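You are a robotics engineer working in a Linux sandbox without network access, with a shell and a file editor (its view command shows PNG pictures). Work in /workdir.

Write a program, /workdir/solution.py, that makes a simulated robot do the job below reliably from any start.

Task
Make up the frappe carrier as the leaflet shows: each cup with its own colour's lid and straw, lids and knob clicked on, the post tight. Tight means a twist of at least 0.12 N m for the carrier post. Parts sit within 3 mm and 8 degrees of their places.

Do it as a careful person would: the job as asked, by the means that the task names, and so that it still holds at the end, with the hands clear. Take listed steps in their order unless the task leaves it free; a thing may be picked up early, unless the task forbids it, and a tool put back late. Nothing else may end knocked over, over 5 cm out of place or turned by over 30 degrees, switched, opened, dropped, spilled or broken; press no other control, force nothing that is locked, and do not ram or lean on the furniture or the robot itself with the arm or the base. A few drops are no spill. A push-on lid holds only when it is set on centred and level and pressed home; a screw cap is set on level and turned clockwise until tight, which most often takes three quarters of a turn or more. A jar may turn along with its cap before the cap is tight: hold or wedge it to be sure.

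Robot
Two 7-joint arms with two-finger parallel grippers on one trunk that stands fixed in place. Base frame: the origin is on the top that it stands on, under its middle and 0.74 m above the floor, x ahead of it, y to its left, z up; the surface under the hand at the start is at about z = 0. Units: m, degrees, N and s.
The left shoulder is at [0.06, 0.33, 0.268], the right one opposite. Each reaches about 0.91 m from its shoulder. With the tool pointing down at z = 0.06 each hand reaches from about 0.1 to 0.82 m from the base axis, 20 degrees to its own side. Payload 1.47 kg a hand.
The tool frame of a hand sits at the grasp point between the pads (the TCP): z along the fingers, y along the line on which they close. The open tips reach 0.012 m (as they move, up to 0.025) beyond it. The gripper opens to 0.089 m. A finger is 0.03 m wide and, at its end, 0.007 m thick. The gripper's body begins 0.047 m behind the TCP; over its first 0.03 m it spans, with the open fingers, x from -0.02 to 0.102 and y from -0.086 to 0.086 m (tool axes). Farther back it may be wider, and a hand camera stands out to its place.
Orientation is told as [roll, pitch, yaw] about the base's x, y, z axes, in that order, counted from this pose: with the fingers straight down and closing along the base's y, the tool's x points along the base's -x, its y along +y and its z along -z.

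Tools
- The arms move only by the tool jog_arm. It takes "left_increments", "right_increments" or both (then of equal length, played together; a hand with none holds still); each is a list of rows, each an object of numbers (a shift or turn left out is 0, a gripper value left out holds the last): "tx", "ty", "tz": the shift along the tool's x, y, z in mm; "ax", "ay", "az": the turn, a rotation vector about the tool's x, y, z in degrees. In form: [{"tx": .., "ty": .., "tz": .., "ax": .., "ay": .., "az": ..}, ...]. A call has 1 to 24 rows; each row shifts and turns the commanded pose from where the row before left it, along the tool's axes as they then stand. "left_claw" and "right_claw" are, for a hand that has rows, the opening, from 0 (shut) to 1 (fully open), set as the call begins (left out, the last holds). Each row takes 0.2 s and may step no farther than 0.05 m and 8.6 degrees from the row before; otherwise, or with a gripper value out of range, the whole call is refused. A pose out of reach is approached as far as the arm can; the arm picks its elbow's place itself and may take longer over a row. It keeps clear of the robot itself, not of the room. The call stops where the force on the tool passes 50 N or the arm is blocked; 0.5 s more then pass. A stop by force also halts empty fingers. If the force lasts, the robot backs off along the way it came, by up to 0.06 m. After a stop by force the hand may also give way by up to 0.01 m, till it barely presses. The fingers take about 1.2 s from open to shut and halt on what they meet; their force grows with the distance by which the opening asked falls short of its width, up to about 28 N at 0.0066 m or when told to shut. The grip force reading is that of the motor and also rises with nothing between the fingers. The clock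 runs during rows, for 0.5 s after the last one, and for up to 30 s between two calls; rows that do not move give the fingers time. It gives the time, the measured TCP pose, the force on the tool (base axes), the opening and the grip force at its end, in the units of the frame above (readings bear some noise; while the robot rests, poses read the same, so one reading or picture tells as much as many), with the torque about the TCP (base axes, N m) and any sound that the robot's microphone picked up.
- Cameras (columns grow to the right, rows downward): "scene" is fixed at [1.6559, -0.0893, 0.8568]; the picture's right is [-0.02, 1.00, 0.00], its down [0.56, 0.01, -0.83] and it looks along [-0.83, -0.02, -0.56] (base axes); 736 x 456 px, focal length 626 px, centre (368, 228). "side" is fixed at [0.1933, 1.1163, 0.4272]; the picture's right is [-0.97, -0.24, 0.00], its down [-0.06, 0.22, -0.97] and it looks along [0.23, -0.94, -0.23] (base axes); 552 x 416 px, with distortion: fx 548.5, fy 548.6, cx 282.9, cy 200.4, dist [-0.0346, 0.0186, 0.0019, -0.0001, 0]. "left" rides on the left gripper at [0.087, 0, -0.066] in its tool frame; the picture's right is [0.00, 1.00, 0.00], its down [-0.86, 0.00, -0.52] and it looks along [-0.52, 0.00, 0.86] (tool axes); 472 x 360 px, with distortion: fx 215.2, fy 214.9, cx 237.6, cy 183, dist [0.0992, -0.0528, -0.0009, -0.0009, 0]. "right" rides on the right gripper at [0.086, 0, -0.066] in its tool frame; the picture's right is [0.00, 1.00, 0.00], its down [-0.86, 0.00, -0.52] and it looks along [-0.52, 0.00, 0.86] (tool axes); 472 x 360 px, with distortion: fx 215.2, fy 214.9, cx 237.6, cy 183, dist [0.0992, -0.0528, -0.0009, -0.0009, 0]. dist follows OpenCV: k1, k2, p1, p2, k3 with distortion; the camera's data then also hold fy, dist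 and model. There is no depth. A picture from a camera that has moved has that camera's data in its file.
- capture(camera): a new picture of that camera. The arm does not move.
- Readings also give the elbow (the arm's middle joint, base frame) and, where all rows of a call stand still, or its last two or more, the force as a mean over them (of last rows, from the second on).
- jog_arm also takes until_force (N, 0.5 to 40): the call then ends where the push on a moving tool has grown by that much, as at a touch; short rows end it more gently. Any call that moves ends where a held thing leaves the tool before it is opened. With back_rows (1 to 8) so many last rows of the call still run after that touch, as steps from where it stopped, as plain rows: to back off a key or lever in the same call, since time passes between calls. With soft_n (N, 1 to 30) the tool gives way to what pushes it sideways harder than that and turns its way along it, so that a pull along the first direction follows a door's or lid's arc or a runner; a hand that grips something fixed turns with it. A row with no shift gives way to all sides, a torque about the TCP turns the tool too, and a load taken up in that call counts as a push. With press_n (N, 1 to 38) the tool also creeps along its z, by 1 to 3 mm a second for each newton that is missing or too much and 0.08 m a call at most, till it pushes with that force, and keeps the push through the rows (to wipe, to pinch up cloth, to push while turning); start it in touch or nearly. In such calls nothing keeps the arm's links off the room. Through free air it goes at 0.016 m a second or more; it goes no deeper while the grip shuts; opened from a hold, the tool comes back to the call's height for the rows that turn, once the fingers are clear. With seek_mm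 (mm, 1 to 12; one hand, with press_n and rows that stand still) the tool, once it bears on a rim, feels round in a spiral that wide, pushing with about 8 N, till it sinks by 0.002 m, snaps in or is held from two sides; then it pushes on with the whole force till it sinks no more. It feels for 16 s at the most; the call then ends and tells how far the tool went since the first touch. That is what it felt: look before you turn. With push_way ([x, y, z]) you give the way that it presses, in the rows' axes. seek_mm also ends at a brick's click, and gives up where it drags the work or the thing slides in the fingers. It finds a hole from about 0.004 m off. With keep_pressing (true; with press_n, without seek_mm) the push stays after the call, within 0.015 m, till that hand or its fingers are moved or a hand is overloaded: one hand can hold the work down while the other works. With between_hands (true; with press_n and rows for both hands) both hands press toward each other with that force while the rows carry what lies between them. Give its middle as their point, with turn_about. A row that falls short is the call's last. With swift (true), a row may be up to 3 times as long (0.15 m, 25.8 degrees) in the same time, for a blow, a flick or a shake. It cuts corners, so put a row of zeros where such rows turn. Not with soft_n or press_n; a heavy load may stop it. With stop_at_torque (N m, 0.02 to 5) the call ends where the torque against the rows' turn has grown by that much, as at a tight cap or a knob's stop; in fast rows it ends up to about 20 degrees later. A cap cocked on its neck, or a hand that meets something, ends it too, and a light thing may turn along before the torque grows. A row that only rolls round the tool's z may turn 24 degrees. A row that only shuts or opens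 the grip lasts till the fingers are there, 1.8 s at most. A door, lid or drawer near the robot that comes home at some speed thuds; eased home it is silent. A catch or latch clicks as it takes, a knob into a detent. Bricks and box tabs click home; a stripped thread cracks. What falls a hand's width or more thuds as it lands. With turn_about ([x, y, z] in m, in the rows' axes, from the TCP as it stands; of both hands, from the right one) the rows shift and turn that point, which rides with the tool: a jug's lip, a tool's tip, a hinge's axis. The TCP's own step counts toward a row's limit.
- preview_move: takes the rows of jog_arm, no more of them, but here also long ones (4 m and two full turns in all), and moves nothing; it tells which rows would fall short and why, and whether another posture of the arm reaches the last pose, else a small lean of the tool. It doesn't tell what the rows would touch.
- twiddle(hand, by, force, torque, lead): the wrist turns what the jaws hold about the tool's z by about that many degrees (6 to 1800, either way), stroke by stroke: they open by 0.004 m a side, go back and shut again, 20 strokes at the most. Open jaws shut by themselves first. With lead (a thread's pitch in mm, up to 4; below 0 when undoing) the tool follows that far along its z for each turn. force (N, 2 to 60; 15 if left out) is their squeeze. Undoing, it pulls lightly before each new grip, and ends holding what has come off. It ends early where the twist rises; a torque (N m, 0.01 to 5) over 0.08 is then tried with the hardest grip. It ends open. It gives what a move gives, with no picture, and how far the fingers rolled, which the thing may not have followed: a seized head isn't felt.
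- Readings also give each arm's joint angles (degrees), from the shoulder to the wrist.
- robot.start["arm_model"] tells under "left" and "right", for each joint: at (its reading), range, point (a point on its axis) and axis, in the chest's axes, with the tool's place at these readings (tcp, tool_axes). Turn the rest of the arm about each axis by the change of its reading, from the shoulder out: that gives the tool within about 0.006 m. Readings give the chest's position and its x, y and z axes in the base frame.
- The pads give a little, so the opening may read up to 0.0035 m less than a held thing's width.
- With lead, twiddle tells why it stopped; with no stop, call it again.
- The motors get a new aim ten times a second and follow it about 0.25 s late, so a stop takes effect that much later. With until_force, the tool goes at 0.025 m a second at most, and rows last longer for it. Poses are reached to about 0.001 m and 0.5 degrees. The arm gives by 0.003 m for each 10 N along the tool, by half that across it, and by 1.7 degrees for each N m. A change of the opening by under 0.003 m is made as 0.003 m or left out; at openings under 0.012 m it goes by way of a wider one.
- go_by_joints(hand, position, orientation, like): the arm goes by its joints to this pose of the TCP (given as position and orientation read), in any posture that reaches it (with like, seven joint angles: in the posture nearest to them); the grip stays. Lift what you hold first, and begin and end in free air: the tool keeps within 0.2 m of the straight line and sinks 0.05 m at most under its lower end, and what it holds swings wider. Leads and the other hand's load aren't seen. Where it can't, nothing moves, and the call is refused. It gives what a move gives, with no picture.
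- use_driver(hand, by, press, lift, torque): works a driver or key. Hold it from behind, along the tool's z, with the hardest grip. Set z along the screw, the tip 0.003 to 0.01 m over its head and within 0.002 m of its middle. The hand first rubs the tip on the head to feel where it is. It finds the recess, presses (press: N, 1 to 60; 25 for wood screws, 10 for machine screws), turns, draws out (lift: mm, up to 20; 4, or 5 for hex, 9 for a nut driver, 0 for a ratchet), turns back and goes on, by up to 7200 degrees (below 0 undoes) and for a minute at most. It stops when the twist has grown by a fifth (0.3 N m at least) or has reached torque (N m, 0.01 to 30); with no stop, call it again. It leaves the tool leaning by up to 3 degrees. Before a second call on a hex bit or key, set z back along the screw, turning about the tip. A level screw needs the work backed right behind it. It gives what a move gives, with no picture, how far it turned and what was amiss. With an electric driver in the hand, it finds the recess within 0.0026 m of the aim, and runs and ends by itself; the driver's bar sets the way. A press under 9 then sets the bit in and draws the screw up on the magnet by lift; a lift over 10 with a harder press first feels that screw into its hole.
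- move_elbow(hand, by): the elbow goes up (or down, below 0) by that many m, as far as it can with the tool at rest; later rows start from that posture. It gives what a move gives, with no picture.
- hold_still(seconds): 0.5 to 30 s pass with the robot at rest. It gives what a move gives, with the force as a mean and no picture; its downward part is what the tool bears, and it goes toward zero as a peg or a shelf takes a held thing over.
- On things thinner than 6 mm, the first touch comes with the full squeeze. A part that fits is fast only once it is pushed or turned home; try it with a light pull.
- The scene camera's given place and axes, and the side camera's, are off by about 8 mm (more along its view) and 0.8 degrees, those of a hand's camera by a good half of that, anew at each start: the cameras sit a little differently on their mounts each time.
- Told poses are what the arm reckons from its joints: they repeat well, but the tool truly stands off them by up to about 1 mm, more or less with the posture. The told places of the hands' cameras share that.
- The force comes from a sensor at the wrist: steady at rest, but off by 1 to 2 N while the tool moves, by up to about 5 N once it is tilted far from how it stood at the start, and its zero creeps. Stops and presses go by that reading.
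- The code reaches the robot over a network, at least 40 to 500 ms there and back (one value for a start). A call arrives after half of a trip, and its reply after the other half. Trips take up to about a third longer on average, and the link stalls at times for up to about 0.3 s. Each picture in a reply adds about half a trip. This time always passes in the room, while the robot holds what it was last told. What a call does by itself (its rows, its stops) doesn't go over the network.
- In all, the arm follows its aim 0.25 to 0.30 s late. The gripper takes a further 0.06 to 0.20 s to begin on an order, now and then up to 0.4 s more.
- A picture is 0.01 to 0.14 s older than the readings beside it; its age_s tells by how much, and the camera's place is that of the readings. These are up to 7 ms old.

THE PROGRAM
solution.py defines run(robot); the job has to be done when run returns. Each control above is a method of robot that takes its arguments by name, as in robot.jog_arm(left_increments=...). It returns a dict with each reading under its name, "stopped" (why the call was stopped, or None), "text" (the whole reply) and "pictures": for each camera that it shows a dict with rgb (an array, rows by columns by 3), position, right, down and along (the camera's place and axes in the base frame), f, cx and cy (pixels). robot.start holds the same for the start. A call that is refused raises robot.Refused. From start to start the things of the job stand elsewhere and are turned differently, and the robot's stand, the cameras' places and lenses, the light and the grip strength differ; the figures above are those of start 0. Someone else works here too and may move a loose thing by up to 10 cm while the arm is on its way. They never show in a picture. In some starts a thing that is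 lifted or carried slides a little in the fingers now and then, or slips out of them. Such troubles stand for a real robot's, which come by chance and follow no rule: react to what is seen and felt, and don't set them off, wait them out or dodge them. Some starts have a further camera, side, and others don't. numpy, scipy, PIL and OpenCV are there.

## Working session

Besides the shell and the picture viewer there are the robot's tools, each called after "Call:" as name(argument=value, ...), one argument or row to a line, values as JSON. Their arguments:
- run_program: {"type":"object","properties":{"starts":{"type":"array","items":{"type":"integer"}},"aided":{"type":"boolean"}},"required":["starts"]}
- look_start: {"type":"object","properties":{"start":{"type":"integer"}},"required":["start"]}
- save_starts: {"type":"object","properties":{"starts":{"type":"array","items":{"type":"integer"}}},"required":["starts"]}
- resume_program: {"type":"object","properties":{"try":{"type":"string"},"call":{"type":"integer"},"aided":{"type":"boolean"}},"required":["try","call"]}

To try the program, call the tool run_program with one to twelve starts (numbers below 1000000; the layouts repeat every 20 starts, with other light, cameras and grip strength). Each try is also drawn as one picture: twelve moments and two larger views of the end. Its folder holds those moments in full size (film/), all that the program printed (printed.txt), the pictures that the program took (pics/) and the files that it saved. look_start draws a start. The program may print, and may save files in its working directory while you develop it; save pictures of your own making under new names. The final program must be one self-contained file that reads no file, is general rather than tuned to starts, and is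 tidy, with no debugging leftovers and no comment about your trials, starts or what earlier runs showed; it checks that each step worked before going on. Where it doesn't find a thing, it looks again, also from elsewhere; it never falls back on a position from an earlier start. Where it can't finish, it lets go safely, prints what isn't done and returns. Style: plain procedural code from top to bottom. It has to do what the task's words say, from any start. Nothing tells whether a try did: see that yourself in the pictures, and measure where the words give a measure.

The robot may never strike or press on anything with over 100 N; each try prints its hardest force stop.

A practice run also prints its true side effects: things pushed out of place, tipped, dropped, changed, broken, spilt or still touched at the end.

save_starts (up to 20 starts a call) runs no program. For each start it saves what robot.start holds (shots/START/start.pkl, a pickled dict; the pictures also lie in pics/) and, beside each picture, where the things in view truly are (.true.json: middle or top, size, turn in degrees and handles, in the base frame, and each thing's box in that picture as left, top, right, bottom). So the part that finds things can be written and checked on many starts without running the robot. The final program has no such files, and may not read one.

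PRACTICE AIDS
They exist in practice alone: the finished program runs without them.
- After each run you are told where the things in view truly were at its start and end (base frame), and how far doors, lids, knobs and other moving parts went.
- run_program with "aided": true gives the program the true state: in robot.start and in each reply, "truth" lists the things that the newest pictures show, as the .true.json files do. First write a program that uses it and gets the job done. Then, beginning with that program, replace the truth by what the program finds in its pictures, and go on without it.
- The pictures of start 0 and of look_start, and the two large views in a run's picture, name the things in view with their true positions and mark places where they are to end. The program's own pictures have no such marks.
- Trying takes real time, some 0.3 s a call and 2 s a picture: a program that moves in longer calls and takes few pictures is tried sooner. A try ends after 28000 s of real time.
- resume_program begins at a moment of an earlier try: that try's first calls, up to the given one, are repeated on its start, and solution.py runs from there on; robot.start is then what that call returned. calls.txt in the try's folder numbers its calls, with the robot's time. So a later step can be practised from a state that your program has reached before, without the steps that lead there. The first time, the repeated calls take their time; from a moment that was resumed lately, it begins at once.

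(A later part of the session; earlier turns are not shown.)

```bash
cd /workdir; cat src/b_see.py src/c_arm.py
```

```text
# ---------------------------------------------------------------- pictures

def make_view(hand, picture, tool, gap):
    """An undistorted picture with its field of edge directions and the pose that it was taken from."""
    lens = np.array([[picture['f'], 0, picture['cx']], [0, picture.get('fy', picture['f']), picture['cy']], [0, 0, 1]])
    rows, columns = picture['rgb'].shape[:2]
    u, v = cv2.initUndistortRectifyMap(lens, np.array(picture.get('dist', np.zeros(5)), float), None, lens,
                                       (columns, rows), cv2.CV_32FC1)
    image = cv2.remap(picture['rgb'].astype(np.float32), u, v, cv2.INTER_CUBIC, borderMode=cv2.BORDER_REPLICATE)
    image = cv2.GaussianBlur(image, (0, 0), 0.7)
    du, dv = cv2.Sobel(image, -1, 1, 0) / 8, cv2.Sobel(image, -1, 0, 1) / 8
    uu, vv, uv = (du * du).sum(2), (dv * dv).sum(2), (du * dv).sum(2)
    edges = cv2.GaussianBlur(np.stack([uu - vv, 2 * uv], 2) / (uu + vv + 40)[..., None], (0, 0), 0.7)
    return dict(hand=hand, image=image, edges=edges, tool=tool, gap=gap, load=[], lens=lens,
                valid=(u > 2) & (v > 2) & (u < columns - 3) & (v < rows - 3), eye=np.array(picture['position'], float),
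                axes=np.stack([picture['right'], picture['down'], picture['along']], 1))


def camera(view):
    """The camera's place and axes, corrected for how it sits on its mount."""
    mount = state['mount'][view['hand']]
    return view['eye'] + view['axes'] @ mount[:3], view['axes'] @ turned(mount[3:])


def project(view, points, tangents=None):
    """Pixels of points; with tangents, also the unit normals of the curves there."""
    eye, axes = (part.astype(np.float32) for part in camera(view))
    local = (np.asarray(points, np.float32) - eye) @ axes
    flat = local[..., :2] / np.maximum(local[..., 2:], 0.005)
    pixels = flat * np.diag(view['lens'])[:2].astype(np.float32) + view['lens'][:2, 2].astype(np.float32)
    if tangents is None:
        return pixels
    along = tangents @ axes
    along = along[..., :2] - flat * along[..., 2:]
    return pixels, unit(np.stack([along[..., 1], -along[..., 0]], -1))


def sample(image, pixels, outside=0):
    return cv2.remap(image, np.ascontiguousarray(pixels, np.float32), None, cv2.INTER_LINEAR, borderValue=outside)


def cover(view, thing):
    """For each pixel, the height below which this thing is hidden by the others or by the fingers."""
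    pieces = [piece for other in parts() if other is not thing and not other['held'] for piece in slices(other)]
    pieces += [slab_corners(name) for name in ('carrier', 'rack') if things[name]['p'] is not None and name != thing['kind']]
    pieces.sort(key=lambda piece: piece[:, 2].mean())
    heights = np.full(view['valid'].shape, -0.1, np.float32)
    for piece in pieces:
        fill(heights, project(view, piece), piece[:, 2].mean() - 0.002)
    for piece in view['load'] if not thing['held'] else []:
        fill(heights, project(view, piece), 9)
    for piece in front_strip() if thing['kind'] == 'post' and not thing['held'] else []:  # It looks like a post that lies.
        fill(heights, project(view, piece), 9)
    for other in parts():  # A part can't be told from what looks like it, whichever is in front.
        same_colour = thing['kind'] == 'straw' and thing['held'] and other['colour'] == thing['colour']
        both_pale = thing['kind'] in ('pot', 'post') and other['kind'] in ('pot', 'post', 'tin') and not thing['held']
        if other is not thing and not other['held'] and (same_colour or both_pale):
            fill(heights, project(view, slices(other).reshape(-1, 3)), 9)
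    for low, high in finger_boxes(view['gap']) if view['tool'] else []:
        corners = np.stack(np.meshgrid(*zip(low, high)), -1).reshape(-1, 3)
        if thing['held']:  # The pads' faces lie behind it.
            corners[:, 1] += np.sign(corners[:, 1]) * (0.002 + 0.15 * view['gap'] * (corners[:, 0] < 0))
        fill(heights, project(view, view['tool'][0] + corners @ view['tool'][1].T), 9)
    heights[~view['valid']] = 9
    return cv2.dilate(heights, np.ones((5, 5), np.uint8))


# ---------------------------------------------------------------- models of what the camera sees

@functools.lru_cache(None)
def solid_model(kind, count):
    """About count points on the rings and sides of a part, then a few on its faces for their paint.

    Columns: radius, height, angle, side (for points of a silhouette line), weight, and the normals of two faces.
    """
    shape, rows, paints = SHAPES[kind], [], []
    steps = np.diff(shape, axis=0)
    normals = unit(np.column_stack([steps[:, 1], -steps[:, 0]]))
    lengths = np.minimum(steps[:, 1], 14 * shape[:, 0].max())
    spacing = (2 * np.pi * shape[:, 0].sum() + 2 * lengths.sum()) / count
    for k in range(1, len(shape) - 1):
        n = max(2, round(2 * np.pi * shape[k, 0] / spacing))
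        rows += [[*shape[k], (i + 0.5) * 2 * np.pi / n, 0, PROFILES[kind][k][2], *normals[k - 1], *normals[k]] for i in range(n)]
    for k in np.flatnonzero(steps[:, 1] > 0.003):
        n = max(1, round(lengths[k] / spacing))
        rows += [[*(shape[k] + steps[k] * (i + 0.5) / n), 0, side, 1, *normals[k], *normals[k]]
                 for i in range(n) for side in (1, -1)]
    for k, row in enumerate(PROFILES[kind]):
        wall = k < len(steps) and steps[k, 1]
        spots = [(0.35, 0.3), (0.5, -0.3), (0.65, 0), (0.8, 0)] if wall else [(0.45, 0.8), (0.45, 2.9), (0.45, 5)]
        for share, angle in (spots if row[3] else []):
            rows.append([*(shape[k] + steps[k] * share), angle, 0, 1, *normals[k], *normals[k]])
            paints.append(row[3])
    return np.array(rows, np.float32), np.array(paints)


@functools.lru_cache(None)
def flat_model(kind, count):
    """Points and tangents on the edges of a flat thing in its own frame, then points for its paints."""
    if kind == 'leaflet':
        lines = [[(-0.2, s), (0.2, s)] for s in (0.0, 0.095, 0.182, 0.267, 0.297)]
        lines += [[(u, 0.095 if abs(u) == 0.1 else 0), (u, 0.267)] for u in (-0.21, -0.1, 0, 0.1, 0.21)]
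        lines = [on_leaflet(*np.transpose(line)) for line in lines]
        spots = [(on_leaflet(u, 0.045), 'grey') for u in (-0.18, -0.025, 0.02, 0.18)]
        spots += [(on_leaflet(u, s), 'grey') for u, s in ((-0.18, 0.15), (-0.08, 0.24), (0.02, 0.22), (0.08, 0.22), (0.17, 0.28))]
        spots += [(on_leaflet(u, s), 'ink')
                  for u, s in ((-0.15, 0.215), (-0.05, 0.12), (-0.108, 0.04), (0.07, 0.045), (0.13, 0.045))]
        spots += [((u, -0.015, 0), 'wood') for u in (-0.18, -0.06, 0.06, 0.18)]
    else:
        x, y, z = SLABS[kind]
        lines = [[(x - 0.015, y, z), (0.015 - x, y, z)], [(-x, y - 0.015, z), (-x, 0.015 - y, z)]]
        lines = [np.array(line) * [sign, sign, 1] for line in lines for sign in (1, -1)]
        spots = [((sign * u, sign * v, z), paint) for sign in (1, -1) for beyond, paint in ((-0.012, 'grey'), (0.012, 'wood'))
                 for share in (-0.75, -0.4, 0, 0.4, 0.75) for u, v in ((x + beyond, share * y), (share * x, y + beyond))]
    wells = WELLS if kind == 'carrier' else []
    if kind == 'carrier':
        spots = [((u, v, z), 'wood') for u in (-0.083, 0, 0.083) for v in (-0.07, 0.07)]
        spots += [((u + d, v, WELL_FLOOR + 0.002), colour) for colour, (u, v) in CUP_WELLS.items() for d in (-0.006, 0.006)]
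    spacing = (sum(np.linalg.norm(b - a) for a, b in lines) + sum(2 * np.pi * radius for _, radius in wells)) / count
    rows = []
    for a, b in lines:
        n = max(1, round(np.linalg.norm(b - a) / spacing))
        rows += [[*(a + (b - a) * (i + 0.5) / n), *unit(b - a)] for i in range(n)]
    for (u, v), radius in wells:
        n = max(2, round(2 * np.pi * radius / spacing))
        rows += [[*([u, v, z] + radius * spoke), *np.cross(spoke, UP)] for spoke in level(np.arange(n) * 2 * np.pi / n)]
    rows += [[*spot, 1, 0, 0] for spot, _ in spots]
    return np.array(rows, np.float32), np.array([paint for _, paint in spots])


def outline(kind, p, a, eye, count):
    """Model points, tangents and weights (0 where unseen) for many poses, and the paints of the last points."""
    p, a = p.astype(np.float32), a.astype(np.float32)
    if kind not in SHAPES:
        rows, paints = flat_model(kind, count)
        axes = np.stack([a, np.cross(UP, a), np.broadcast_to(UP, a.shape)], 1).astype(np.float32)
        return p[:, None] + rows[:, :3] @ axes, rows[:, 3:] @ axes, np.ones((len(p), len(rows)), np.float32), paints
    rows, paints = solid_model(kind, count)
    r, z, angle, side, plain, r1, z1, r2, z2 = rows.T
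    sight = eye.astype(np.float32) - p
    high = np.sum(sight * a, 1, keepdims=True)
    toward = sight - high * a
    far = np.linalg.norm(toward, axis=1, keepdims=True) + 1e-6
    axes = np.stack([toward / far, np.cross(a, toward / far), a], 1)
    graze = (r - z1 * (high - z) / np.maximum(r1, 1e-6)) / far
    cos = np.where(side != 0, np.clip(graze, -1, 1), np.cos(angle))
    sin = np.where(side != 0, side * np.sqrt(1 - cos * cos), np.sin(angle))
    facing, next_facing = (nr * (far * cos - r) + nz * (high - z) for nr, nz in ((r1, z1), (r2, z2)))
    first, second = facing > 0, next_facing > 0
    weight = np.where(side != 0, np.abs(graze) < 1, np.where(first & second, plain, first | second))
    weight[:, -len(paints):] *= np.clip(2.5 * facing[:, -len(paints):] / np.hypot(far, high) - 0.25, 0, 1)
    for radius, height in SHAPES[kind][1:-1].astype(np.float32):
        share = (height - z) / (high - z + 1e-7)
        beside = (r * cos * (1 - share) + share * far) ** 2 + (r * sin * (1 - share)) ** 2
        weight = weight * ~((share > 1e-4) & (share < 1) & (beside < (radius - 2e-4) ** 2))
    points = np.stack([r * cos, r * sin, z + 0 * cos], 2)
    tangents = np.where(side[:, None] != 0, np.stack([-z1 * cos, -z1 * sin, r1 + 0 * cos], 2), np.stack([-sin, cos, 0 * cos], 2))
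    return p[:, None] + points @ axes, tangents @ axes, weight.astype(np.float32), paints


def has_paint(view, pixels, name, shade=1):
    """From 0 to 1, how well the colours at these pixels agree with a paint; shade is how much darker they may be."""
    if name == 'steel':  # It mirrors the mat or the table.
        return np.maximum(has_paint(view, pixels, 'grey', shade), has_paint(view, pixels, 'wood', shade / 2))
    colours = (sample(view['image'], pixels) + 8) / (state['white'][view['hand']] + 8)
    values = cv2.cvtColor(colours.astype(np.float32), cv2.COLOR_RGB2HSV)
    values[..., 0] = (values[..., 0] + 60) % 360 - 60
    low, high = np.transpose(PAINTS[name])
    return np.clip(1 + np.minimum(values - low * (1, 1, shade), high - values) / (5, 0.08, 0.15 * shade), 0, 1).prod(-1)


def rate(thing, p, a, views, covers, count):
    """How well poses of a thing agree with the pictures (up to 1), and how many pictures' worth of it is in sight."""
    edge, sight, paint = np.zeros(len(p)), np.zeros(len(p)), {}
    for view, hidden in zip(views, covers):
        pixels, margin = (project(view, p + a * size(thing)[1] / 2), 100) if thing['kind'] in SHAPES else (project(view, p), 2000)
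        near = np.flatnonzero(np.all((pixels > -margin) & (pixels < np.add(hidden.shape[::-1], margin)), 1))
        for chunk in np.array_split(near, len(near) * count // 100000 + 1) if len(near) else []:
            points, tangents, weight, paints = outline(thing['kind'], p[chunk], a[chunk], camera(view)[0], count)
            pixels, normals = project(view, points, tangents)
            shown = weight * (sample(hidden, pixels, 9) < points[..., 2])
            n = points.shape[1] - len(paints)
            field, u, v = sample(view['edges'], pixels[:, :n]), normals[:, :n, 0], normals[:, :n, 1]
            share = shown[:, :n] / (weight[:, :n].sum(1, keepdims=True) + 1e-6)
            edge[chunk] += np.sum(share * (field[..., 0] * (u * u - v * v) + field[..., 1] * 2 * u * v), 1)
            sight[chunk] += share.sum(1)
            shade = 0.45 if np.linalg.norm(p[chunk] - view['eye'], axis=1).mean() < 0.21 else 1
            for name in set(paints):
                columns = n + np.flatnonzero(paints == name)
                colour = thing['colour'] if name == 'own' else name
                unsure = colour not in COLOURS and (thing['held'] or thing['placed'])  # It mirrors what is round it.
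                agrees = 1 if unsure else has_paint(view, pixels[:, columns], colour, shade)
                if name == 'white':  # A label is that bright only while it faces up.
                    agrees = np.maximum(agrees, a[chunk, 2:] < 0.7)
                totals = paint.setdefault(name, np.zeros((2, len(p))))
                totals[:, chunk] += np.sum(shown[:, columns] * agrees, 1), shown[:, columns].sum(1)
    doubt = sum(np.log(0.05 + 0.95 * good / (every + 1e-6)) * every / (every + 0.5) for good, every in paint.values())
    judged = sum(every / (every + 0.5) for _, every in paint.values())
    return np.exp((doubt - 0.02) / (judged + 0.03)) * (0.25 + 0.75 * edge / (sight + 0.02)), sight


def match(thing, views):
    """How well the thing's present pose agrees with the pictures, and how much of it they show."""
    score, sight = rate(thing, thing['p'][None], thing['a'][None], views, [cover(view, thing) for view in views], 100)
    return score[0], sight[0]


def coloured_spots(thing, views, covers, spots, floor, heights):
    """The spots over which the part's colour shows at one of these heights above the floor."""
    rows = np.resize(spots, (len(spots) // 1000 + 1, 1000, 2))
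    points = np.concatenate([np.dstack([rows, height_at(floor, rows) + height]) for height in heights])
    good, every = 0, 0
    for view, hidden in zip(views, covers):
        pixels = project(view, points)
        shown = sample(hidden, pixels, 9) < points[..., 2]
        good, every = good + shown * has_paint(view, pixels, thing['colour']), every + shown
    share = (good / (every + 0.5)).reshape(len(heights), -1).max(0)[:len(spots)]
    return spots[share >= 0.4 * share.max()]


def search(thing, views, spots, tipped=False, axes=None):
    """The best pose of a resting thing, evolved from first guesses with its middle over these spots."""
    covers, solid, floors = [cover(view, thing) for view in views], thing['kind'] in SHAPES, (relief(thing, 3), relief(thing))

    def any_axes(n):
        if not solid:
            return level(random.uniform(0, 2 * np.pi, n))
        lean = np.radians(random.choice([0, 20, 20, 40, 55, 70, 85, 85, 85, 90, 90, 105, 140, 180], n) * tipped)[:, None]
        return np.cos(lean) * UP + np.sin(lean) * level(random.uniform(0, 2 * np.pi, n))

    if solid:
        heights = (0.005, 0.022, 0.047, 0.07) if tipped else (size(thing)[1] * 0.6,)
        spots = coloured_spots(thing, views, covers, spots, floors[1], heights)
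        spots = np.tile(spots, (np.clip(8000 // len(spots), 1, 200) if tipped else 1, 1))
    free = [1, 1, 0] if not solid else [tipped] * 3
    xy, axes = spots, any_axes(len(spots)) if axes is None else np.broadcast_to(axes, (len(spots), 3))
< truncated lines 239-429 >
...), box_points([*fingers[4:], *HAND], 0.014)


def obstacles(skip=None):
    """Maps of the height of all that is known, widened by 2, 4, 8, 20 and 48 mm."""
    other_arm = (*shoulder(OTHER[state['hand']])[:2], 0.1, 0.9)
    heights, maps = height_map(skip, state['fixtures'] + [other_arm], 0.006), {}
    kernels = [cv2.getStructuringElement(shape, (3, 3)) for shape in (cv2.MORPH_RECT, cv2.MORPH_CROSS, cv2.MORPH_CROSS)]
    for n in range(24):
        heights = cv2.dilate(heights, kernels[n % 3])
        if 2 * n + 2 in (2, 4, 8, 20, 48):
            maps[2 * n + 2] = heights
    return maps


def headroom(heights, points):
    """For each row of points, by how much the lowest one clears the height map."""
    return (points[..., 2] - height_at(heights, points)).min(1)


def carried(points, places, turns):
    """Points in tool axes, for each of these tool poses."""
    return places[:, None].astype(np.float32) + points @ turns.transpose(0, 2, 1).astype(np.float32)


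def arm_headroom(maps, joints):
    """By how much the upper arm, the forearm and the wrist clear the things under them."""
    links = [joints[:, a] + (joints[:, b] - joints[:, a]) * share
             for a, b in ((1, 3), (3, 5), (5, 6)) for share in (0.25, 0.5, 0.75, 1)]
    return headroom(maps[48], np.stack(links, 1)) - 0.05


def sidestep(turns):
    """Where a hand stands 25 mm above its pose if it is to come down with no finger over the part."""
    y = turns[..., 1]
    return -0.025 * y * [1, 1, 0] * y[..., 2:] / np.maximum(1 - y[..., 2:] ** 2, 0.4)


def pose_costs(places, turns, gap, maps):
    """How awkward it is to come down on these tool poses: infinite where the hand would touch or the arm not reach."""
    tips, body = hand_points(round(float(gap), 3))
    costs = (1 + turns[:, 2, 2]) * 1.5 + turns[:, 2, 1] ** 2
    costs[(turns[:, 2, 2] > 0.04) | (np.abs(turns[:, 2, 1]) > 0.75)] = np.inf
    for hand, place, turn, cost in state['barred']:
        near = (np.linalg.norm((places - place) * [1, 1, 0.4], axis=1) < 0.04) & (np.sum(turns * turn, (1, 2)) > 2.7)
        costs[near & (hand == state['hand'])] += cost
    for points, least, margin, wider in ((tips, -0.001, 2, 8), (body, 0.005, 8, 20)):
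        left = np.flatnonzero(np.isfinite(costs))
        for chunk in np.array_split(left, len(left) // 300 + 1) if len(left) else []:
            world = carried(points, places[chunk], turns[chunk])
            costs[chunk] += np.where(headroom(maps[margin], world) < least, np.inf, 0.5 * (headroom(maps[wider], world) < least))
    rolled = np.flatnonzero(np.isfinite(costs) & (np.abs(turns[:, 2, 1]) > 0.15))
    if len(rolled):
        world = carried(body, places[rolled] + sidestep(turns[rolled]) + 0.025 * UP, turns[rolled])
        costs[rolled[headroom(maps[4], world) < 0]] = np.inf
    left = np.flatnonzero(np.isfinite(costs))
    if len(left):
        joints, easy, points = postures(places[left], turns[left])
        room = arm_headroom(maps, points)
        easy &= (room > 0) & (np.linalg.norm(points[:, 5] + 0.07 * UP - shoulder(), axis=1) < 0.642)
        strain = 0.3 * (joints[:, 6] / 145) ** 4 + 0.2 * (joints[:, 4] / 90) ** 2 + np.maximum(0, 35 - joints[:, 5]) / 60
        costs[left] += np.where(easy, strain + 15 * np.maximum(0, 0.035 - room), np.inf)
    return costs


def tool_poses(p, a, feet, axes, count=24):
    """For each way of holding a part (its foot and axis in tool axes), so many tool poses round the part at p, a."""
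    spokes = rings(np.array([[1.0, 0]]), a, count)[0]
    part = np.stack([spokes, np.cross(a, spokes), np.broadcast_to(a, spokes.shape)], 2)
    radial = unit(np.cross([1e-4, -1, 0], axes))
    turns = part @ np.stack([radial, np.cross(axes, radial), axes], 1)[:, None]
    return (p - (turns @ feet[:, None, :, None])[..., 0]).reshape(-1, 3), turns.reshape(-1, 3, 3)


def load():
    """The part in the hand, with its pose brought up to date; None if the hand is empty."""
    for thing in parts():
        if thing['held']:
            place, turn = tool_pose()
            thing['p'], thing['a'] = place + turn @ thing['held'][0], turn @ thing['held'][1]
            return thing
    return None


def follow(poses, step=0.04, claw=None, **options):
    """Moves the tool through these poses in straight lines; tells why it was stopped, if it was."""
    rows, ends, (place, turn) = [], [], tool_pose()
    for end, end_turn in poses:
        spin = Rotation.from_matrix(turn.T @ end_turn).as_rotvec()
        count = int(max(np.linalg.norm(end - place) / step, np.degrees(np.linalg.norm(spin)) / 8)) + 1
        for i in range(count):
            shift = (end - place) / count @ turn @ turned(spin * i / count)
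            rows.append(dict(zip(('tx', 'ty', 'tz', 'ax', 'ay', 'az'), np.r_[shift * 1000, np.degrees(spin) / count].tolist())))
            ends.append(place + (end - place) * (i + 1) / count)
        place, turn = end, end_turn
    if claw is not None:
        options[state['hand'] + '_claw'] = float(np.clip(claw / FULL_GAP, 0, 1))
    for chunk in np.array_split(np.arange(len(rows)), (len(rows) - 1) // 24 + 1):
        stopped = call('jog_arm', **{state['hand'] + '_increments': [rows[i] for i in chunk]}, **options)['stopped']
        if load() and (reading('finger_gap') < 0.4 * load()['width'] or 'left the tool' in str(stopped)):
            raise RuntimeError(f"the {load()['name']} slipped out of the fingers")
        if stopped or np.linalg.norm(reading('position') - ends[chunk[-1]]) > 0.008:
            return stopped or 'it fell short'
    return None


def rise(height, **options):
    place, turn = tool_pose()
    return follow([(place + height * UP, turn)], **options)


def back_off(height):
    """Takes the hand up; where the arm is stretched out too far for that, also a little toward the shoulder."""
    place, turn = tool_pose()
    if rise(height, step=0.012):
        follow([(place + height * UP + 0.03 * unit((shoulder() - place) * [1, 1, 0]), turn)], step=0.005, until_force=5)


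def set_gap(gap):
    follow([tool_pose()], claw=gap)


def swing(turn, place):
    """A tool's orientation as its lean (a rotation vector) and its turn from the direction of the arm."""
    axis = np.cross(-UP, turn[:, 2])
    lean = unit(axis) * np.arctan2(np.linalg.norm(axis), -turn[2, 2])
    ahead, arm = turned(-lean) @ turn[:, 0], place - 0.2 * turn[:, 2] - shoulder()
    heading = np.arctan2(arm[1], arm[0])
    return np.r_[lean, heading + (np.arctan2(ahead[1], ahead[0]) - heading + np.pi) % (2 * np.pi) - np.pi]


def on_top(xy):
    """How far points lie inside the part of the table between the robot and the mat's far side."""
    corners = [shoulder('left'), shoulder('right'), *slab_corners('mat')] if things['mat']['p'] is not None else None
    if corners is None:
        return np.ones(xy.shape[:-1])
    hull = cv2.convexHull(np.float32(corners)[:, :2].copy())[:, 0]
    sides = unit(np.roll(hull, -1, 0) - hull)
    return ((xy[..., None, 1] - hull[:, 1]) * sides[:, 0] - (xy[..., None, 0] - hull[:, 0]) * sides[:, 1]).min(-1)


def raise_elbow():
    """Brings the elbow back up to where the plans reckon with it."""
    elbow = postures(*(part[None] for part in tool_pose()))[2][0, 3]
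    sunk = elbow[2] - reading('elbow')[2]
    if sunk > (0.004 if np.linalg.norm(elbow - reading('elbow')) > 0.07 else 0.012):
        call('move_elbow', hand=state['hand'], by=float(sunk))


def courses(ends, genes, share):
    """Level ways between two poses, and the tool's orientation on them.

    A row of genes tells how the way and the turn bend, and how far the tool's lean turns along with the tool.
    """
    mix = np.column_stack([1 - share, share])
    straight = mix @ [np.r_[place[:2], swing(turn, place)] for place, turn in ends]
    own_lean = mix @ [end[2:5] @ turned(end[5] * UP) for end in straight[[0, -1]]]
    bent = straight[:, [0, 1, 5]] + np.sin(np.pi * np.outer(share, [1, 2, 3])) @ genes[:, :9].reshape(-1, 3, 3)
    spins = turned(bent[..., 2:] * UP)
    lean = straight[:, 2:5] + np.clip(genes[:, 9:, None], 0, 1) * ((spins @ own_lean[..., None])[..., 0] - straight[:, 2:5])
    return bent * [1, 1, 0], turned(lean) @ spins * [1, -1, -1]


def distances(paths, turns):
    """How far the hand has come on each of these ways, its turning included."""
    steps = np.linalg.norm(np.diff(paths, axis=1), axis=2) + 0.08 * np.linalg.norm(np.diff(turns, axis=1), axis=(2, 3))
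    return np.pad(np.cumsum(steps, 1), ((0, 0), (1, 0)))


def lift(paths, turns, world, ends, heights):
    """Raises level ways over the things on them, but for what is too tall; a load comes down again between them."""
    needed = 0.012 - headroom(np.minimum(heights, 0.3), world).reshape(paths.shape[:2])
    needed[:, [0, -1]] = ends[0][0][2], ends[1][0][2]
    along = distances(paths, turns)
    if not load():
        needed = np.minimum(np.maximum.accumulate(needed, 1), np.maximum.accumulate(needed[:, ::-1], 1)[:, ::-1])
    paths[..., 2] = (needed[:, None] - 1.5 * np.maximum(0, np.abs(along[:, None] - along[..., None]) - 0.025)).max(2)


def way_costs(ends, genes, points, maps):
    """For rows of genes: how long, high, tight and awkward their ways are, and how badly a load could fall on them."""
    paths, turns = courses(ends, genes, np.linspace(0, 1, 31))
    world, held = carried(points, paths.reshape(-1, 3), turns.reshape(-1, 3, 3)), load()
    lift(paths, turns, world, ends, maps[8 if held else 20])
    tight = headroom(maps[20], world).reshape(paths.shape[:2]) + paths[..., 2] < 0
    risk = 0.25 + 0.6 * tight + 0.5 * paths[..., 2]
    if held:
        axes = turns @ held['held'][1]
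        centres = paths + turns @ held['held'][0] + axes * size(held)[1] / 2
        lowest = centres[..., 2] - np.abs(axes[..., 2]) * size(held)[1] / 2
        on_step = np.abs(inside('mat', centres)) < size(held)[0]
        topples = np.clip(np.maximum(0, lowest - 0.045) / 0.05 + np.maximum(0, tilt(axes) - 4) / 15 + 0.7 * on_step, 0, 1)
        if held['kind'] in ('post', 'straw'):
            topples = 0.5 + 2 * lowest
        from_arm = np.linalg.norm((centres - shoulder())[..., :2], axis=2)
        edge = np.clip(1 - on_top(centres) / 0.15, 0, 3) + np.clip(3 - 12 * from_arm, 0, 1)
        over_things, near_things = (height_at(maps[margin], centres) > 0.012 for margin in (20, 48))
        risk += 0.5 * edge + 0.5 * over_things + topples * (1 + 2 * edge + near_things)
    along = distances(paths, turns)
    costs = np.sum(np.diff(along) * (risk[:, 1:] + risk[:, :-1]) / 2, 1)
    costs += np.sum((paths[:, [0, -1], 2] - [ends[0][0][2], ends[1][0][2]]) * risk[:, [0, -1]], 1)
    _, easy, joints = postures(paths[:, 1::4].reshape(-1, 3), turns[:, 1::4].reshape(-1, 3, 3))
    costs += 5 * (~easy | (arm_headroom(maps, joints) < 0)).reshape(len(paths), -1).mean(1)
    return costs + 100 * (height_at(maps[2], world).reshape(len(paths), 31, -1)[:, 1:].max((1, 2)) > 0.5)


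def route(end, end_turn, points, spacing):
    """Poses on the best way to a pose that can be found for the hand with these points; None if there is none."""
    ends, maps = (tool_pose(), (end, end_turn)), obstacles()
    scale = np.r_[np.outer([1, 0.5, 0.3], [0.07, 0.07, 0.4]).ravel(), 0.5]
    genes = np.zeros((26, 10))
    genes[2:, :2] = np.vstack([width * level(np.arange(8) * np.pi / 4)[:, :2] for width in (0.05, 0.11, 0.2)])
    genes[1:, 9] = bool(load())
    for spread in (1, 1, 0.7, 0.5, 0.3, 0.2, 0) if load() else (1, 0.6, 0):
        costs = way_costs(ends, genes, points[::3], maps)
        genes = genes[np.argsort(costs)[:4]]
        if costs.min() < (0.06 if load() else 0.5):
            break
        changes = spread * scale * random.normal(size=(36, 10)) * (random.random((36, 10)) < 0.6)
        genes = np.vstack([genes, np.repeat(genes, 9, 0) + changes])
    share = np.linspace(0, 1, 200)
    along = distances(*courses(ends, genes[:1], share))[0] + 1e-4 * share
    paths, turns = courses(ends, genes[:1], np.interp(np.linspace(0, along[-1], 3 * int(along[-1] / spacing) + 4), along, share))
    lift(paths, turns, carried(points, paths[0], turns[0]), ends, maps[8 if load() else 20])
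    return list(zip(paths[0, ::3], turns[0, ::3])) if costs.min() < 100 else None


def travel(end, end_turn, claw=None):
    """Goes up, across and down to a pose."""
    (place, turn), held = tool_pose(), load()
    points = np.vstack(hand_points(round(float(reading('finger_gap')), 3)) + (hand_points(round(claw, 3)) if claw else ()))
    if held:  # It may slide down, and swivel a little.
        part = slices(held).reshape(-1, 3)
        sag = np.clip(part[:, 2].max() - place[2] + finger_reach(held['width']), 0, 0.03)
        points = np.vstack([points, *((part - sag * UP - place) @ turn @ turned([[0, -0.06, 0], [0, 0.06, 0]]))]).astype(np.float32)
    spacing = 0.024 if held else 0.036
    poses = route(end, end_turn, points, spacing)
    stopped = 'there is no clear way'
    if poses:
        climb, poses = poses[0][0][2] - place[2], [*poses[1:], poses[-1], (end, end_turn)]
        stopped = rise(climb, step=spacing) if climb > 0.004 else None
    leg = 7 if max(tilt(-turn[:, 2]), tilt(-end_turn[:, 2])) > 22 else 99  # A leaning tool makes the elbow swing out.
    while poses and not stopped:
        stopped, poses = follow(poses[:leg], step=1.25 * spacing, claw=claw), poses[leg:]
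        if not stopped:
            raise_elbow()
    if stopped:
        state['barred'].append((state['hand'], end, end_turn, np.inf))
    expect(stopped)


def expect(stopped):
    if stopped:
        raise RuntimeError(f'the arm was stopped: {stopped}')


def go_by_joints(place, turn):
    joints = postures(place[None], turn[None])[0][0]
    angles = Rotation.from_matrix(turn * [-1, 1, -1]).as_euler('xyz', degrees=True)
    reply = call('go_by_joints', hand=state['hand'], position=place.tolist(), orientation=angles.tolist(), like=joints.tolist())
    expect(reply['stopped'])


def upright_tool(heading):
    """The tool pointing down with its camera on this side."""
    return turned(heading * UP) * [1, -1, -1]


def ready_pose():
    side = np.sign(shoulder()[1])
    return shoulder() * [1, 1, 0] + [0.25, -0.1 * side, 0.42], upright_tool(-0.4 * side)


def go_ready():
    """Takes the empty hand up to where it is clear of everything, and untwists the arm there."""
    try:
        travel(*ready_pose())
    except RuntimeError:
        if reading('position')[2] < 0.3:
            raise
    go_by_joints(*ready_pose())


def untwist():
    """Brings the empty arm back to its usual posture if it has drifted into another one."""
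    if abs(reading('joint angles')[2]) > 85 or reading('joint angles')[5] < 0:
        go_ready()


def park():
    """Takes the hand out to its own side: the left one back over the floor, the right one over the leaflet."""
    heading = {'left': 2.2, 'right': -0.9}[state['hand']]
    go_by_joints(shoulder() * [1, 1, 0] + 0.4 * level(heading) + 0.42 * UP, upright_tool(heading))
```

```bash
cd /workdir; sed -n 222,351p src/b_see.py; sed -n 1,82p src/c_arm.py
```

```text
def search(thing, views, spots, tipped=False, axes=None):
    """The best pose of a resting thing, evolved from first guesses with its middle over these spots."""
    covers, solid, floors = [cover(view, thing) for view in views], thing['kind'] in SHAPES, (relief(thing, 3), relief(thing))

    def any_axes(n):
        if not solid:
            return level(random.uniform(0, 2 * np.pi, n))
        lean = np.radians(random.choice([0, 20, 20, 40, 55, 70, 85, 85, 85, 90, 90, 105, 140, 180], n) * tipped)[:, None]
        return np.cos(lean) * UP + np.sin(lean) * level(random.uniform(0, 2 * np.pi, n))

    if solid:
        heights = (0.005, 0.022, 0.047, 0.07) if tipped else (size(thing)[1] * 0.6,)
        spots = coloured_spots(thing, views, covers, spots, floors[1], heights)
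        spots = np.tile(spots, (np.clip(8000 // len(spots), 1, 200) if tipped else 1, 1))
    free = [1, 1, 0] if not solid else [tipped] * 3
    xy, axes = spots, any_axes(len(spots)) if axes is None else np.broadcast_to(axes, (len(spots), 3))
    stages = [(150, 1.0), (60, 0.8), (30, 0.6), (12, 0.4), (6, 0.25), (3, 0.15)] if any(free) else [(30, 0.6), (6, 0.3)]
    for stage, (keep, spread) in enumerate(stages + [(1, 0)]):
        low, p = (np.concatenate([rest(thing, xy[i:i + 5000], axes[i:i + 5000], floor) for i in range(0, len(xy), 5000)])
                  for floor in floors)
        propped = p[:, 2] > low[:, 2] + 0.001
        p[:, 2] = np.where(random.random(len(p)) < 0.5, low[:, 2], p[:, 2]) if not stage else np.clip(z, low[:, 2], p[:, 2])
        scores, sight = rate(thing, p, axes, views, covers, (70 if stage else 30) * (1 if solid else 2))
        if tipped and stage:
            scores *= np.where(would_tip(thing, xy, axes, floors[1]), np.where(propped, 0.95, 0.8), 1)
        if thing['kind'] in ('post', 'straw'):  # It can't stand on its head.
            scores *= axes[:, 2] > -0.8
        order = np.argsort(-scores * sight / (sight + 0.3))[:5000]
        if keep == 1:
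            return scores[order[0]] * min(1, sight[order[0]] / 0.4), p[order[0]], axes[order[0]]
        niches = np.round(np.column_stack([xy[order] / 0.01, axes[order] * 2]) / spread)
        best = order[np.sort(np.unique(niches, axis=0, return_index=True)[1])[:keep]]
        brood = max(12, 400 // keep)
        noise = random.normal(size=(len(best) * brood, 6)) * spread * random.uniform(0.2, 1.5, (len(best) * brood, 1))
        noise[::brood] = 0
        xy = np.repeat(xy[best], brood, 0) + noise[:, :2] * (0.005 if solid else 0.012)
        z = np.repeat(p[best, 2], brood) + noise[:, 2] * 0.008
        axes = unit(np.repeat(axes[best], brood, 0) + noise[:, 3:] * free * (0.2 if solid else 0.08))
        if tipped and spread > 0.5:
            axes[1::3] = any_axes(len(axes[1::3]))


def edge_offsets(thing, view, hidden, reach):
    """How far the picture's edges lie from the outline (pixels), their weights, and how a shift of each point changes that."""
    (eye, axes), count = camera(view), 200 if thing['kind'] in SHAPES else 400
    points, tangents, weight, paints = outline(thing['kind'], thing['p'][None], thing['a'][None], eye, count)
    points, tangents, weight = (values[0, :-len(paints)] for values in (points, tangents, weight))
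    pixels, normals = project(view, points, tangents)
    steps = np.arange(-reach - 1, reach + 1.01, 0.5)
    strip = sample(view['image'], pixels[:, None] + steps[:, None] * normals[:, None])
    change, steps = strip[:, 2:] - strip[:, :-2], steps[2:-2]
    # The carrier's top is brighter and redder than its wells, its sides and the mat.
    strength = np.maximum(0, change @ [0.9, 0.3, -0.2]) if thing['kind'] == 'carrier' else np.linalg.norm(change, axis=2)
    before, here, after = strength[:, :-2], strength[:, 1:-1], strength[:, 2:]
    peaks = here * (here >= before) * (here >= after)
    best = np.arange(len(points)), np.argmax(np.sqrt(peaks) * np.exp(-0.8 * (steps / reach) ** 2), 1)
    offsets = steps[best[1]] + 0.25 * (before - after)[best] / np.minimum((before - 2 * here + after)[best], -1e-6)
    weight = weight * (sample(hidden, pixels[None], 9)[0] < points[:, 2]) * np.clip((peaks[best] - 3) / 9, 0, 1)
    local = (points - eye) @ axes
    depth = np.maximum(local[:, 2:], 0.005)
    slope = np.column_stack([normals, -np.sum(normals * local[:, :2] / depth, 1)]) * view['lens'][0, 0] / depth
    return points, offsets * (weight > 0), weight, slope @ axes.T


def fit(thing, views, play, reaches=(3, 2, 1.5, 1.5), axes=np.eye(3), pivot=None, mount=False):
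    """Pulls the thing's outline onto the edges in the pictures; with mount, the camera's seat is fitted too.

    play is how far the thing may be off: along the axes, then round them (radians) about the pivot.
    A part may also look a little thicker or thinner than it is.
    """
    pivot = thing['p'] if pivot is None else pivot
    stiffness = 1 / np.r_[play, 3e-4 if thing['kind'] in SHAPES else 1e-6, [0.008] * 3 + [0.01] * 3 if mount else []] ** 2
    moved = np.r_[np.zeros(7), state['mount'][views[0]['hand']] if mount else []]
    for reach in reaches:
        rows, offsets, weights = [], [], []
        for view in views:
            points, offset, weight, slope = edge_offsets(thing, view, cover(view, thing), reach)
            eye, seat = camera(view)
            outward = unit(np.cross(np.cross(thing['a'], points - thing['p']), thing['a']))
            columns = [slope @ axes, np.cross(points - pivot, slope) @ axes, np.sum(slope * outward, 1, keepdims=True)]
            rows.append(np.hstack(columns + ([-slope @ seat, -np.cross(points - eye, slope) @ seat] if mount else [])))
            offsets.append(offset)
            weights.append(weight)
        rows, offsets, weights = np.vstack(rows), np.concatenate(offsets), np.concatenate(weights)
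        step, moved[6] = np.zeros(len(moved)), 0
        for width in (reach, reach / 2, reach / 3, reach / 3):
            weighted = rows.T * 0.5 * weights / (1 + ((offsets - rows @ step) / width) ** 2)
            step = np.linalg.solve(weighted @ rows + np.diag(stiffness), weighted @ offsets - stiffness * moved)
        moved += step
        turn = turned(axes @ step[3:6])
        thing['p'], thing['a'] = pivot + axes @ step[:3] + turn @ (thing['p'] - pivot), turn @ thing['a']
        pivot = pivot + axes @ step[:3]
        if mount:
            state['mount'][views[0]['hand']] = moved[7:].copy()


def spots_round(centre, radius, step):
    grid = np.mgrid[-radius:radius:step, -radius:radius:step].reshape(2, -1).T
    return centre[:2] + grid[np.linalg.norm(grid, axis=1) <= radius]


def list_things():
    things.clear()
    names = [(kind, kind, 'grey') for kind in ('carrier', 'mat', 'leaflet', 'rack')]
    names += [(f'{colour} {kind}', kind, colour) for kind in ('cup', 'lid', 'straw') for colour in COLOURS]
    names += [('sugar tin', 'tin', 'pink'), ('coffee tin', 'tin', 'brown'), ('knob', 'knob', 'brown'), ('post', 'post', 'steel')]
    names += [(f'milk pot {n}', 'pot', 'grey') for n in range(1, 5)]
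    for name, kind, colour in names:
        things[name] = dict(name=name, kind=kind, colour=colour, p=None, a=UP, held=None, placed=False,
                            score=0, moved=0, studied=0, faint=False, tries=0)


def balance(views):
    """Takes the bare mat in these pictures of one camera as its neutral colour."""
    mat = things['mat']
    points = mat['p'] + random.uniform([-1, -1, 1], [1, 1, 1], (1, 800, 3)) * SLABS['mat'] @ frame(mat).T
    colours = [sample(view['image'], project(view, points))[sample(cover(view, mat), project(view, points), 9) < 0]
               for view in views]
    state['white'][views[0]['hand']] = np.median(np.concatenate(colours), 0)


def find(thing, views, spots, sure=0.75):
    """The score and the best pose of a part over these spots; standing is tried first, and preferred."""
    best = search(thing, views, spots)
    for where in (spots_round(best[1], 0.016, 0.004), spots[::2]):
        if best[0] < sure:
            other = search(thing, views, where, True)
            best = other if other[0] > best[0] + 0.03 and tilt(other[2]) > 6 else best
    return best


# ---------------------------------------------------------------- the arm and the room round it

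def call(control, **arguments):
    try:
        state['reply'] = getattr(state['robot'], control)(**arguments)
    except state['robot'].Refused as refusal:
        raise RuntimeError(f'{control} was refused: {refusal}')
    state['clicked'] |= any(sound in str(state['reply'].get('heard')) for sound in ('click', 'snap'))
    return state['reply']


def reading(name):
    return np.array(state['reply'][f"{state['hand']}_{name}"], float)


def tool_pose():
    return reading('position'), Rotation.from_euler('xyz', reading('orientation'), degrees=True).as_matrix() * [-1, 1, -1]


def shoulder(hand=None):
    start = state['robot'].start
    return np.add(start['chest position'], start['arm_model'][hand or state['hand']]['point'][0])


def chain(joints):
    """For rows of joint angles: the tool's places and axes, and a point and the direction of each joint's axis."""
    model = state['robot'].start['arm_model'][state['hand']]
    turn = np.tile(np.eye(3), (len(joints), 1, 1))
    shift = np.tile(state['robot'].start['chest position'], (len(joints), 1))
    points, axes = [], []
    for i, (point, axis) in enumerate(zip(np.array(model['point']), unit(np.array(model['axis'])))):
        points.append(turn @ point + shift)
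        axes.append(turn @ axis)
        turn = turn @ turned(np.radians(joints[:, i:i + 1] - model['at'][i]) * axis)
        shift = points[-1] - turn @ point
    return turn @ model['tcp'] + shift, turn @ np.transpose(model['tool_axes']), np.stack(points, 1), np.stack(axes, 1)


def postures(places, turns):
    """Joint angles with the elbow up for these tool poses, which of them are within easy reach, and the joints' places."""
    model = state['robot'].start['arm_model'][state['hand']]
    low, high = np.transpose(model['range'])
    joints = np.tile([0.0, 0, 0, 90, 0, 90, 0], (len(places), 1))
    wrist = places - 0.2 * turns[:, :, 2] - shoulder()
    joints[:, 0] = np.degrees(np.arctan2(wrist[:, 1], wrist[:, 0])) * model['axis'][0][2]
    _, now, _, axes = chain(joints)
    rest_of_turn = Rotation.from_matrix(turns @ now.transpose(0, 2, 1)).as_quat()
    joints[:, 6] = 2 * np.degrees(np.arctan2(np.sum(rest_of_turn[:, :3] * axes[:, 6], 1), rest_of_turn[:, 3]))
    free = [0, 1, 3, 4, 5, 6]
    for _ in range(20):
        place, now, points, axes = chain(joints)
        error = np.hstack([places - place, 0.3 * Rotation.from_matrix(turns @ now.transpose(0, 2, 1)).as_rotvec()])
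        slopes = np.concatenate([np.cross(axes, place[:, None] - points), 0.3 * axes], 2)[:, free]
        step = np.linalg.solve(slopes @ slopes.transpose(0, 2, 1) + 1e-4 * np.eye(6), slopes @ error[:, :, None])[:, :, 0]
        joints[:, free] += np.degrees(step / np.maximum(1, np.abs(step).max(1, keepdims=True) / 0.4))
        joints[:, 6] = (joints[:, 6] + 180) % 360 - 180
        joints[:, :6] = np.clip(joints[:, :6], low[:6] + 5, high[:6] - 5)
    easy = (np.linalg.norm(error, axis=1) < 0.001) & (np.linalg.norm(points[:, 5] - shoulder(), axis=1) < 0.638)
    easy &= (np.abs(joints[:, 4]) < 100) & (joints[:, 5] > 18) & (np.abs(joints[:, 6]) < 145)  # The wrist would flip over or stop.
    easy &= (joints[:, 1] > -70) & (np.linalg.norm((places - shoulder())[:, :2], axis=1) > 0.16)  # The arm would meet its own foot.
    return joints, easy, points


def box_points(boxes, spacing):
    points = []
    for a, b in np.array(boxes):
        grid = np.stack(np.meshgrid(*[np.linspace(i, j, int(abs(j - i) / spacing) + 2) for i, j in zip(a, b)]), -1).reshape(-1, 3)
        points.append(grid[np.any(np.isclose(grid, a) | np.isclose(grid, b), 1)])
    return np.concatenate(points).astype(np.float32)


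@functools.lru_cache(None)
def hand_points(gap):
    """Points on the finger tips, and on the rest of the hand, in tool axes."""
    fingers = finger_boxes(gap)
    return box_points(fingers[:4], 0.007), box_points([*fingers[4:], *HAND], 0.014)


def obstacles(skip=None):
    """Maps of the height of all that is known, widened by 2, 4, 8, 20 and 48 mm."""
```

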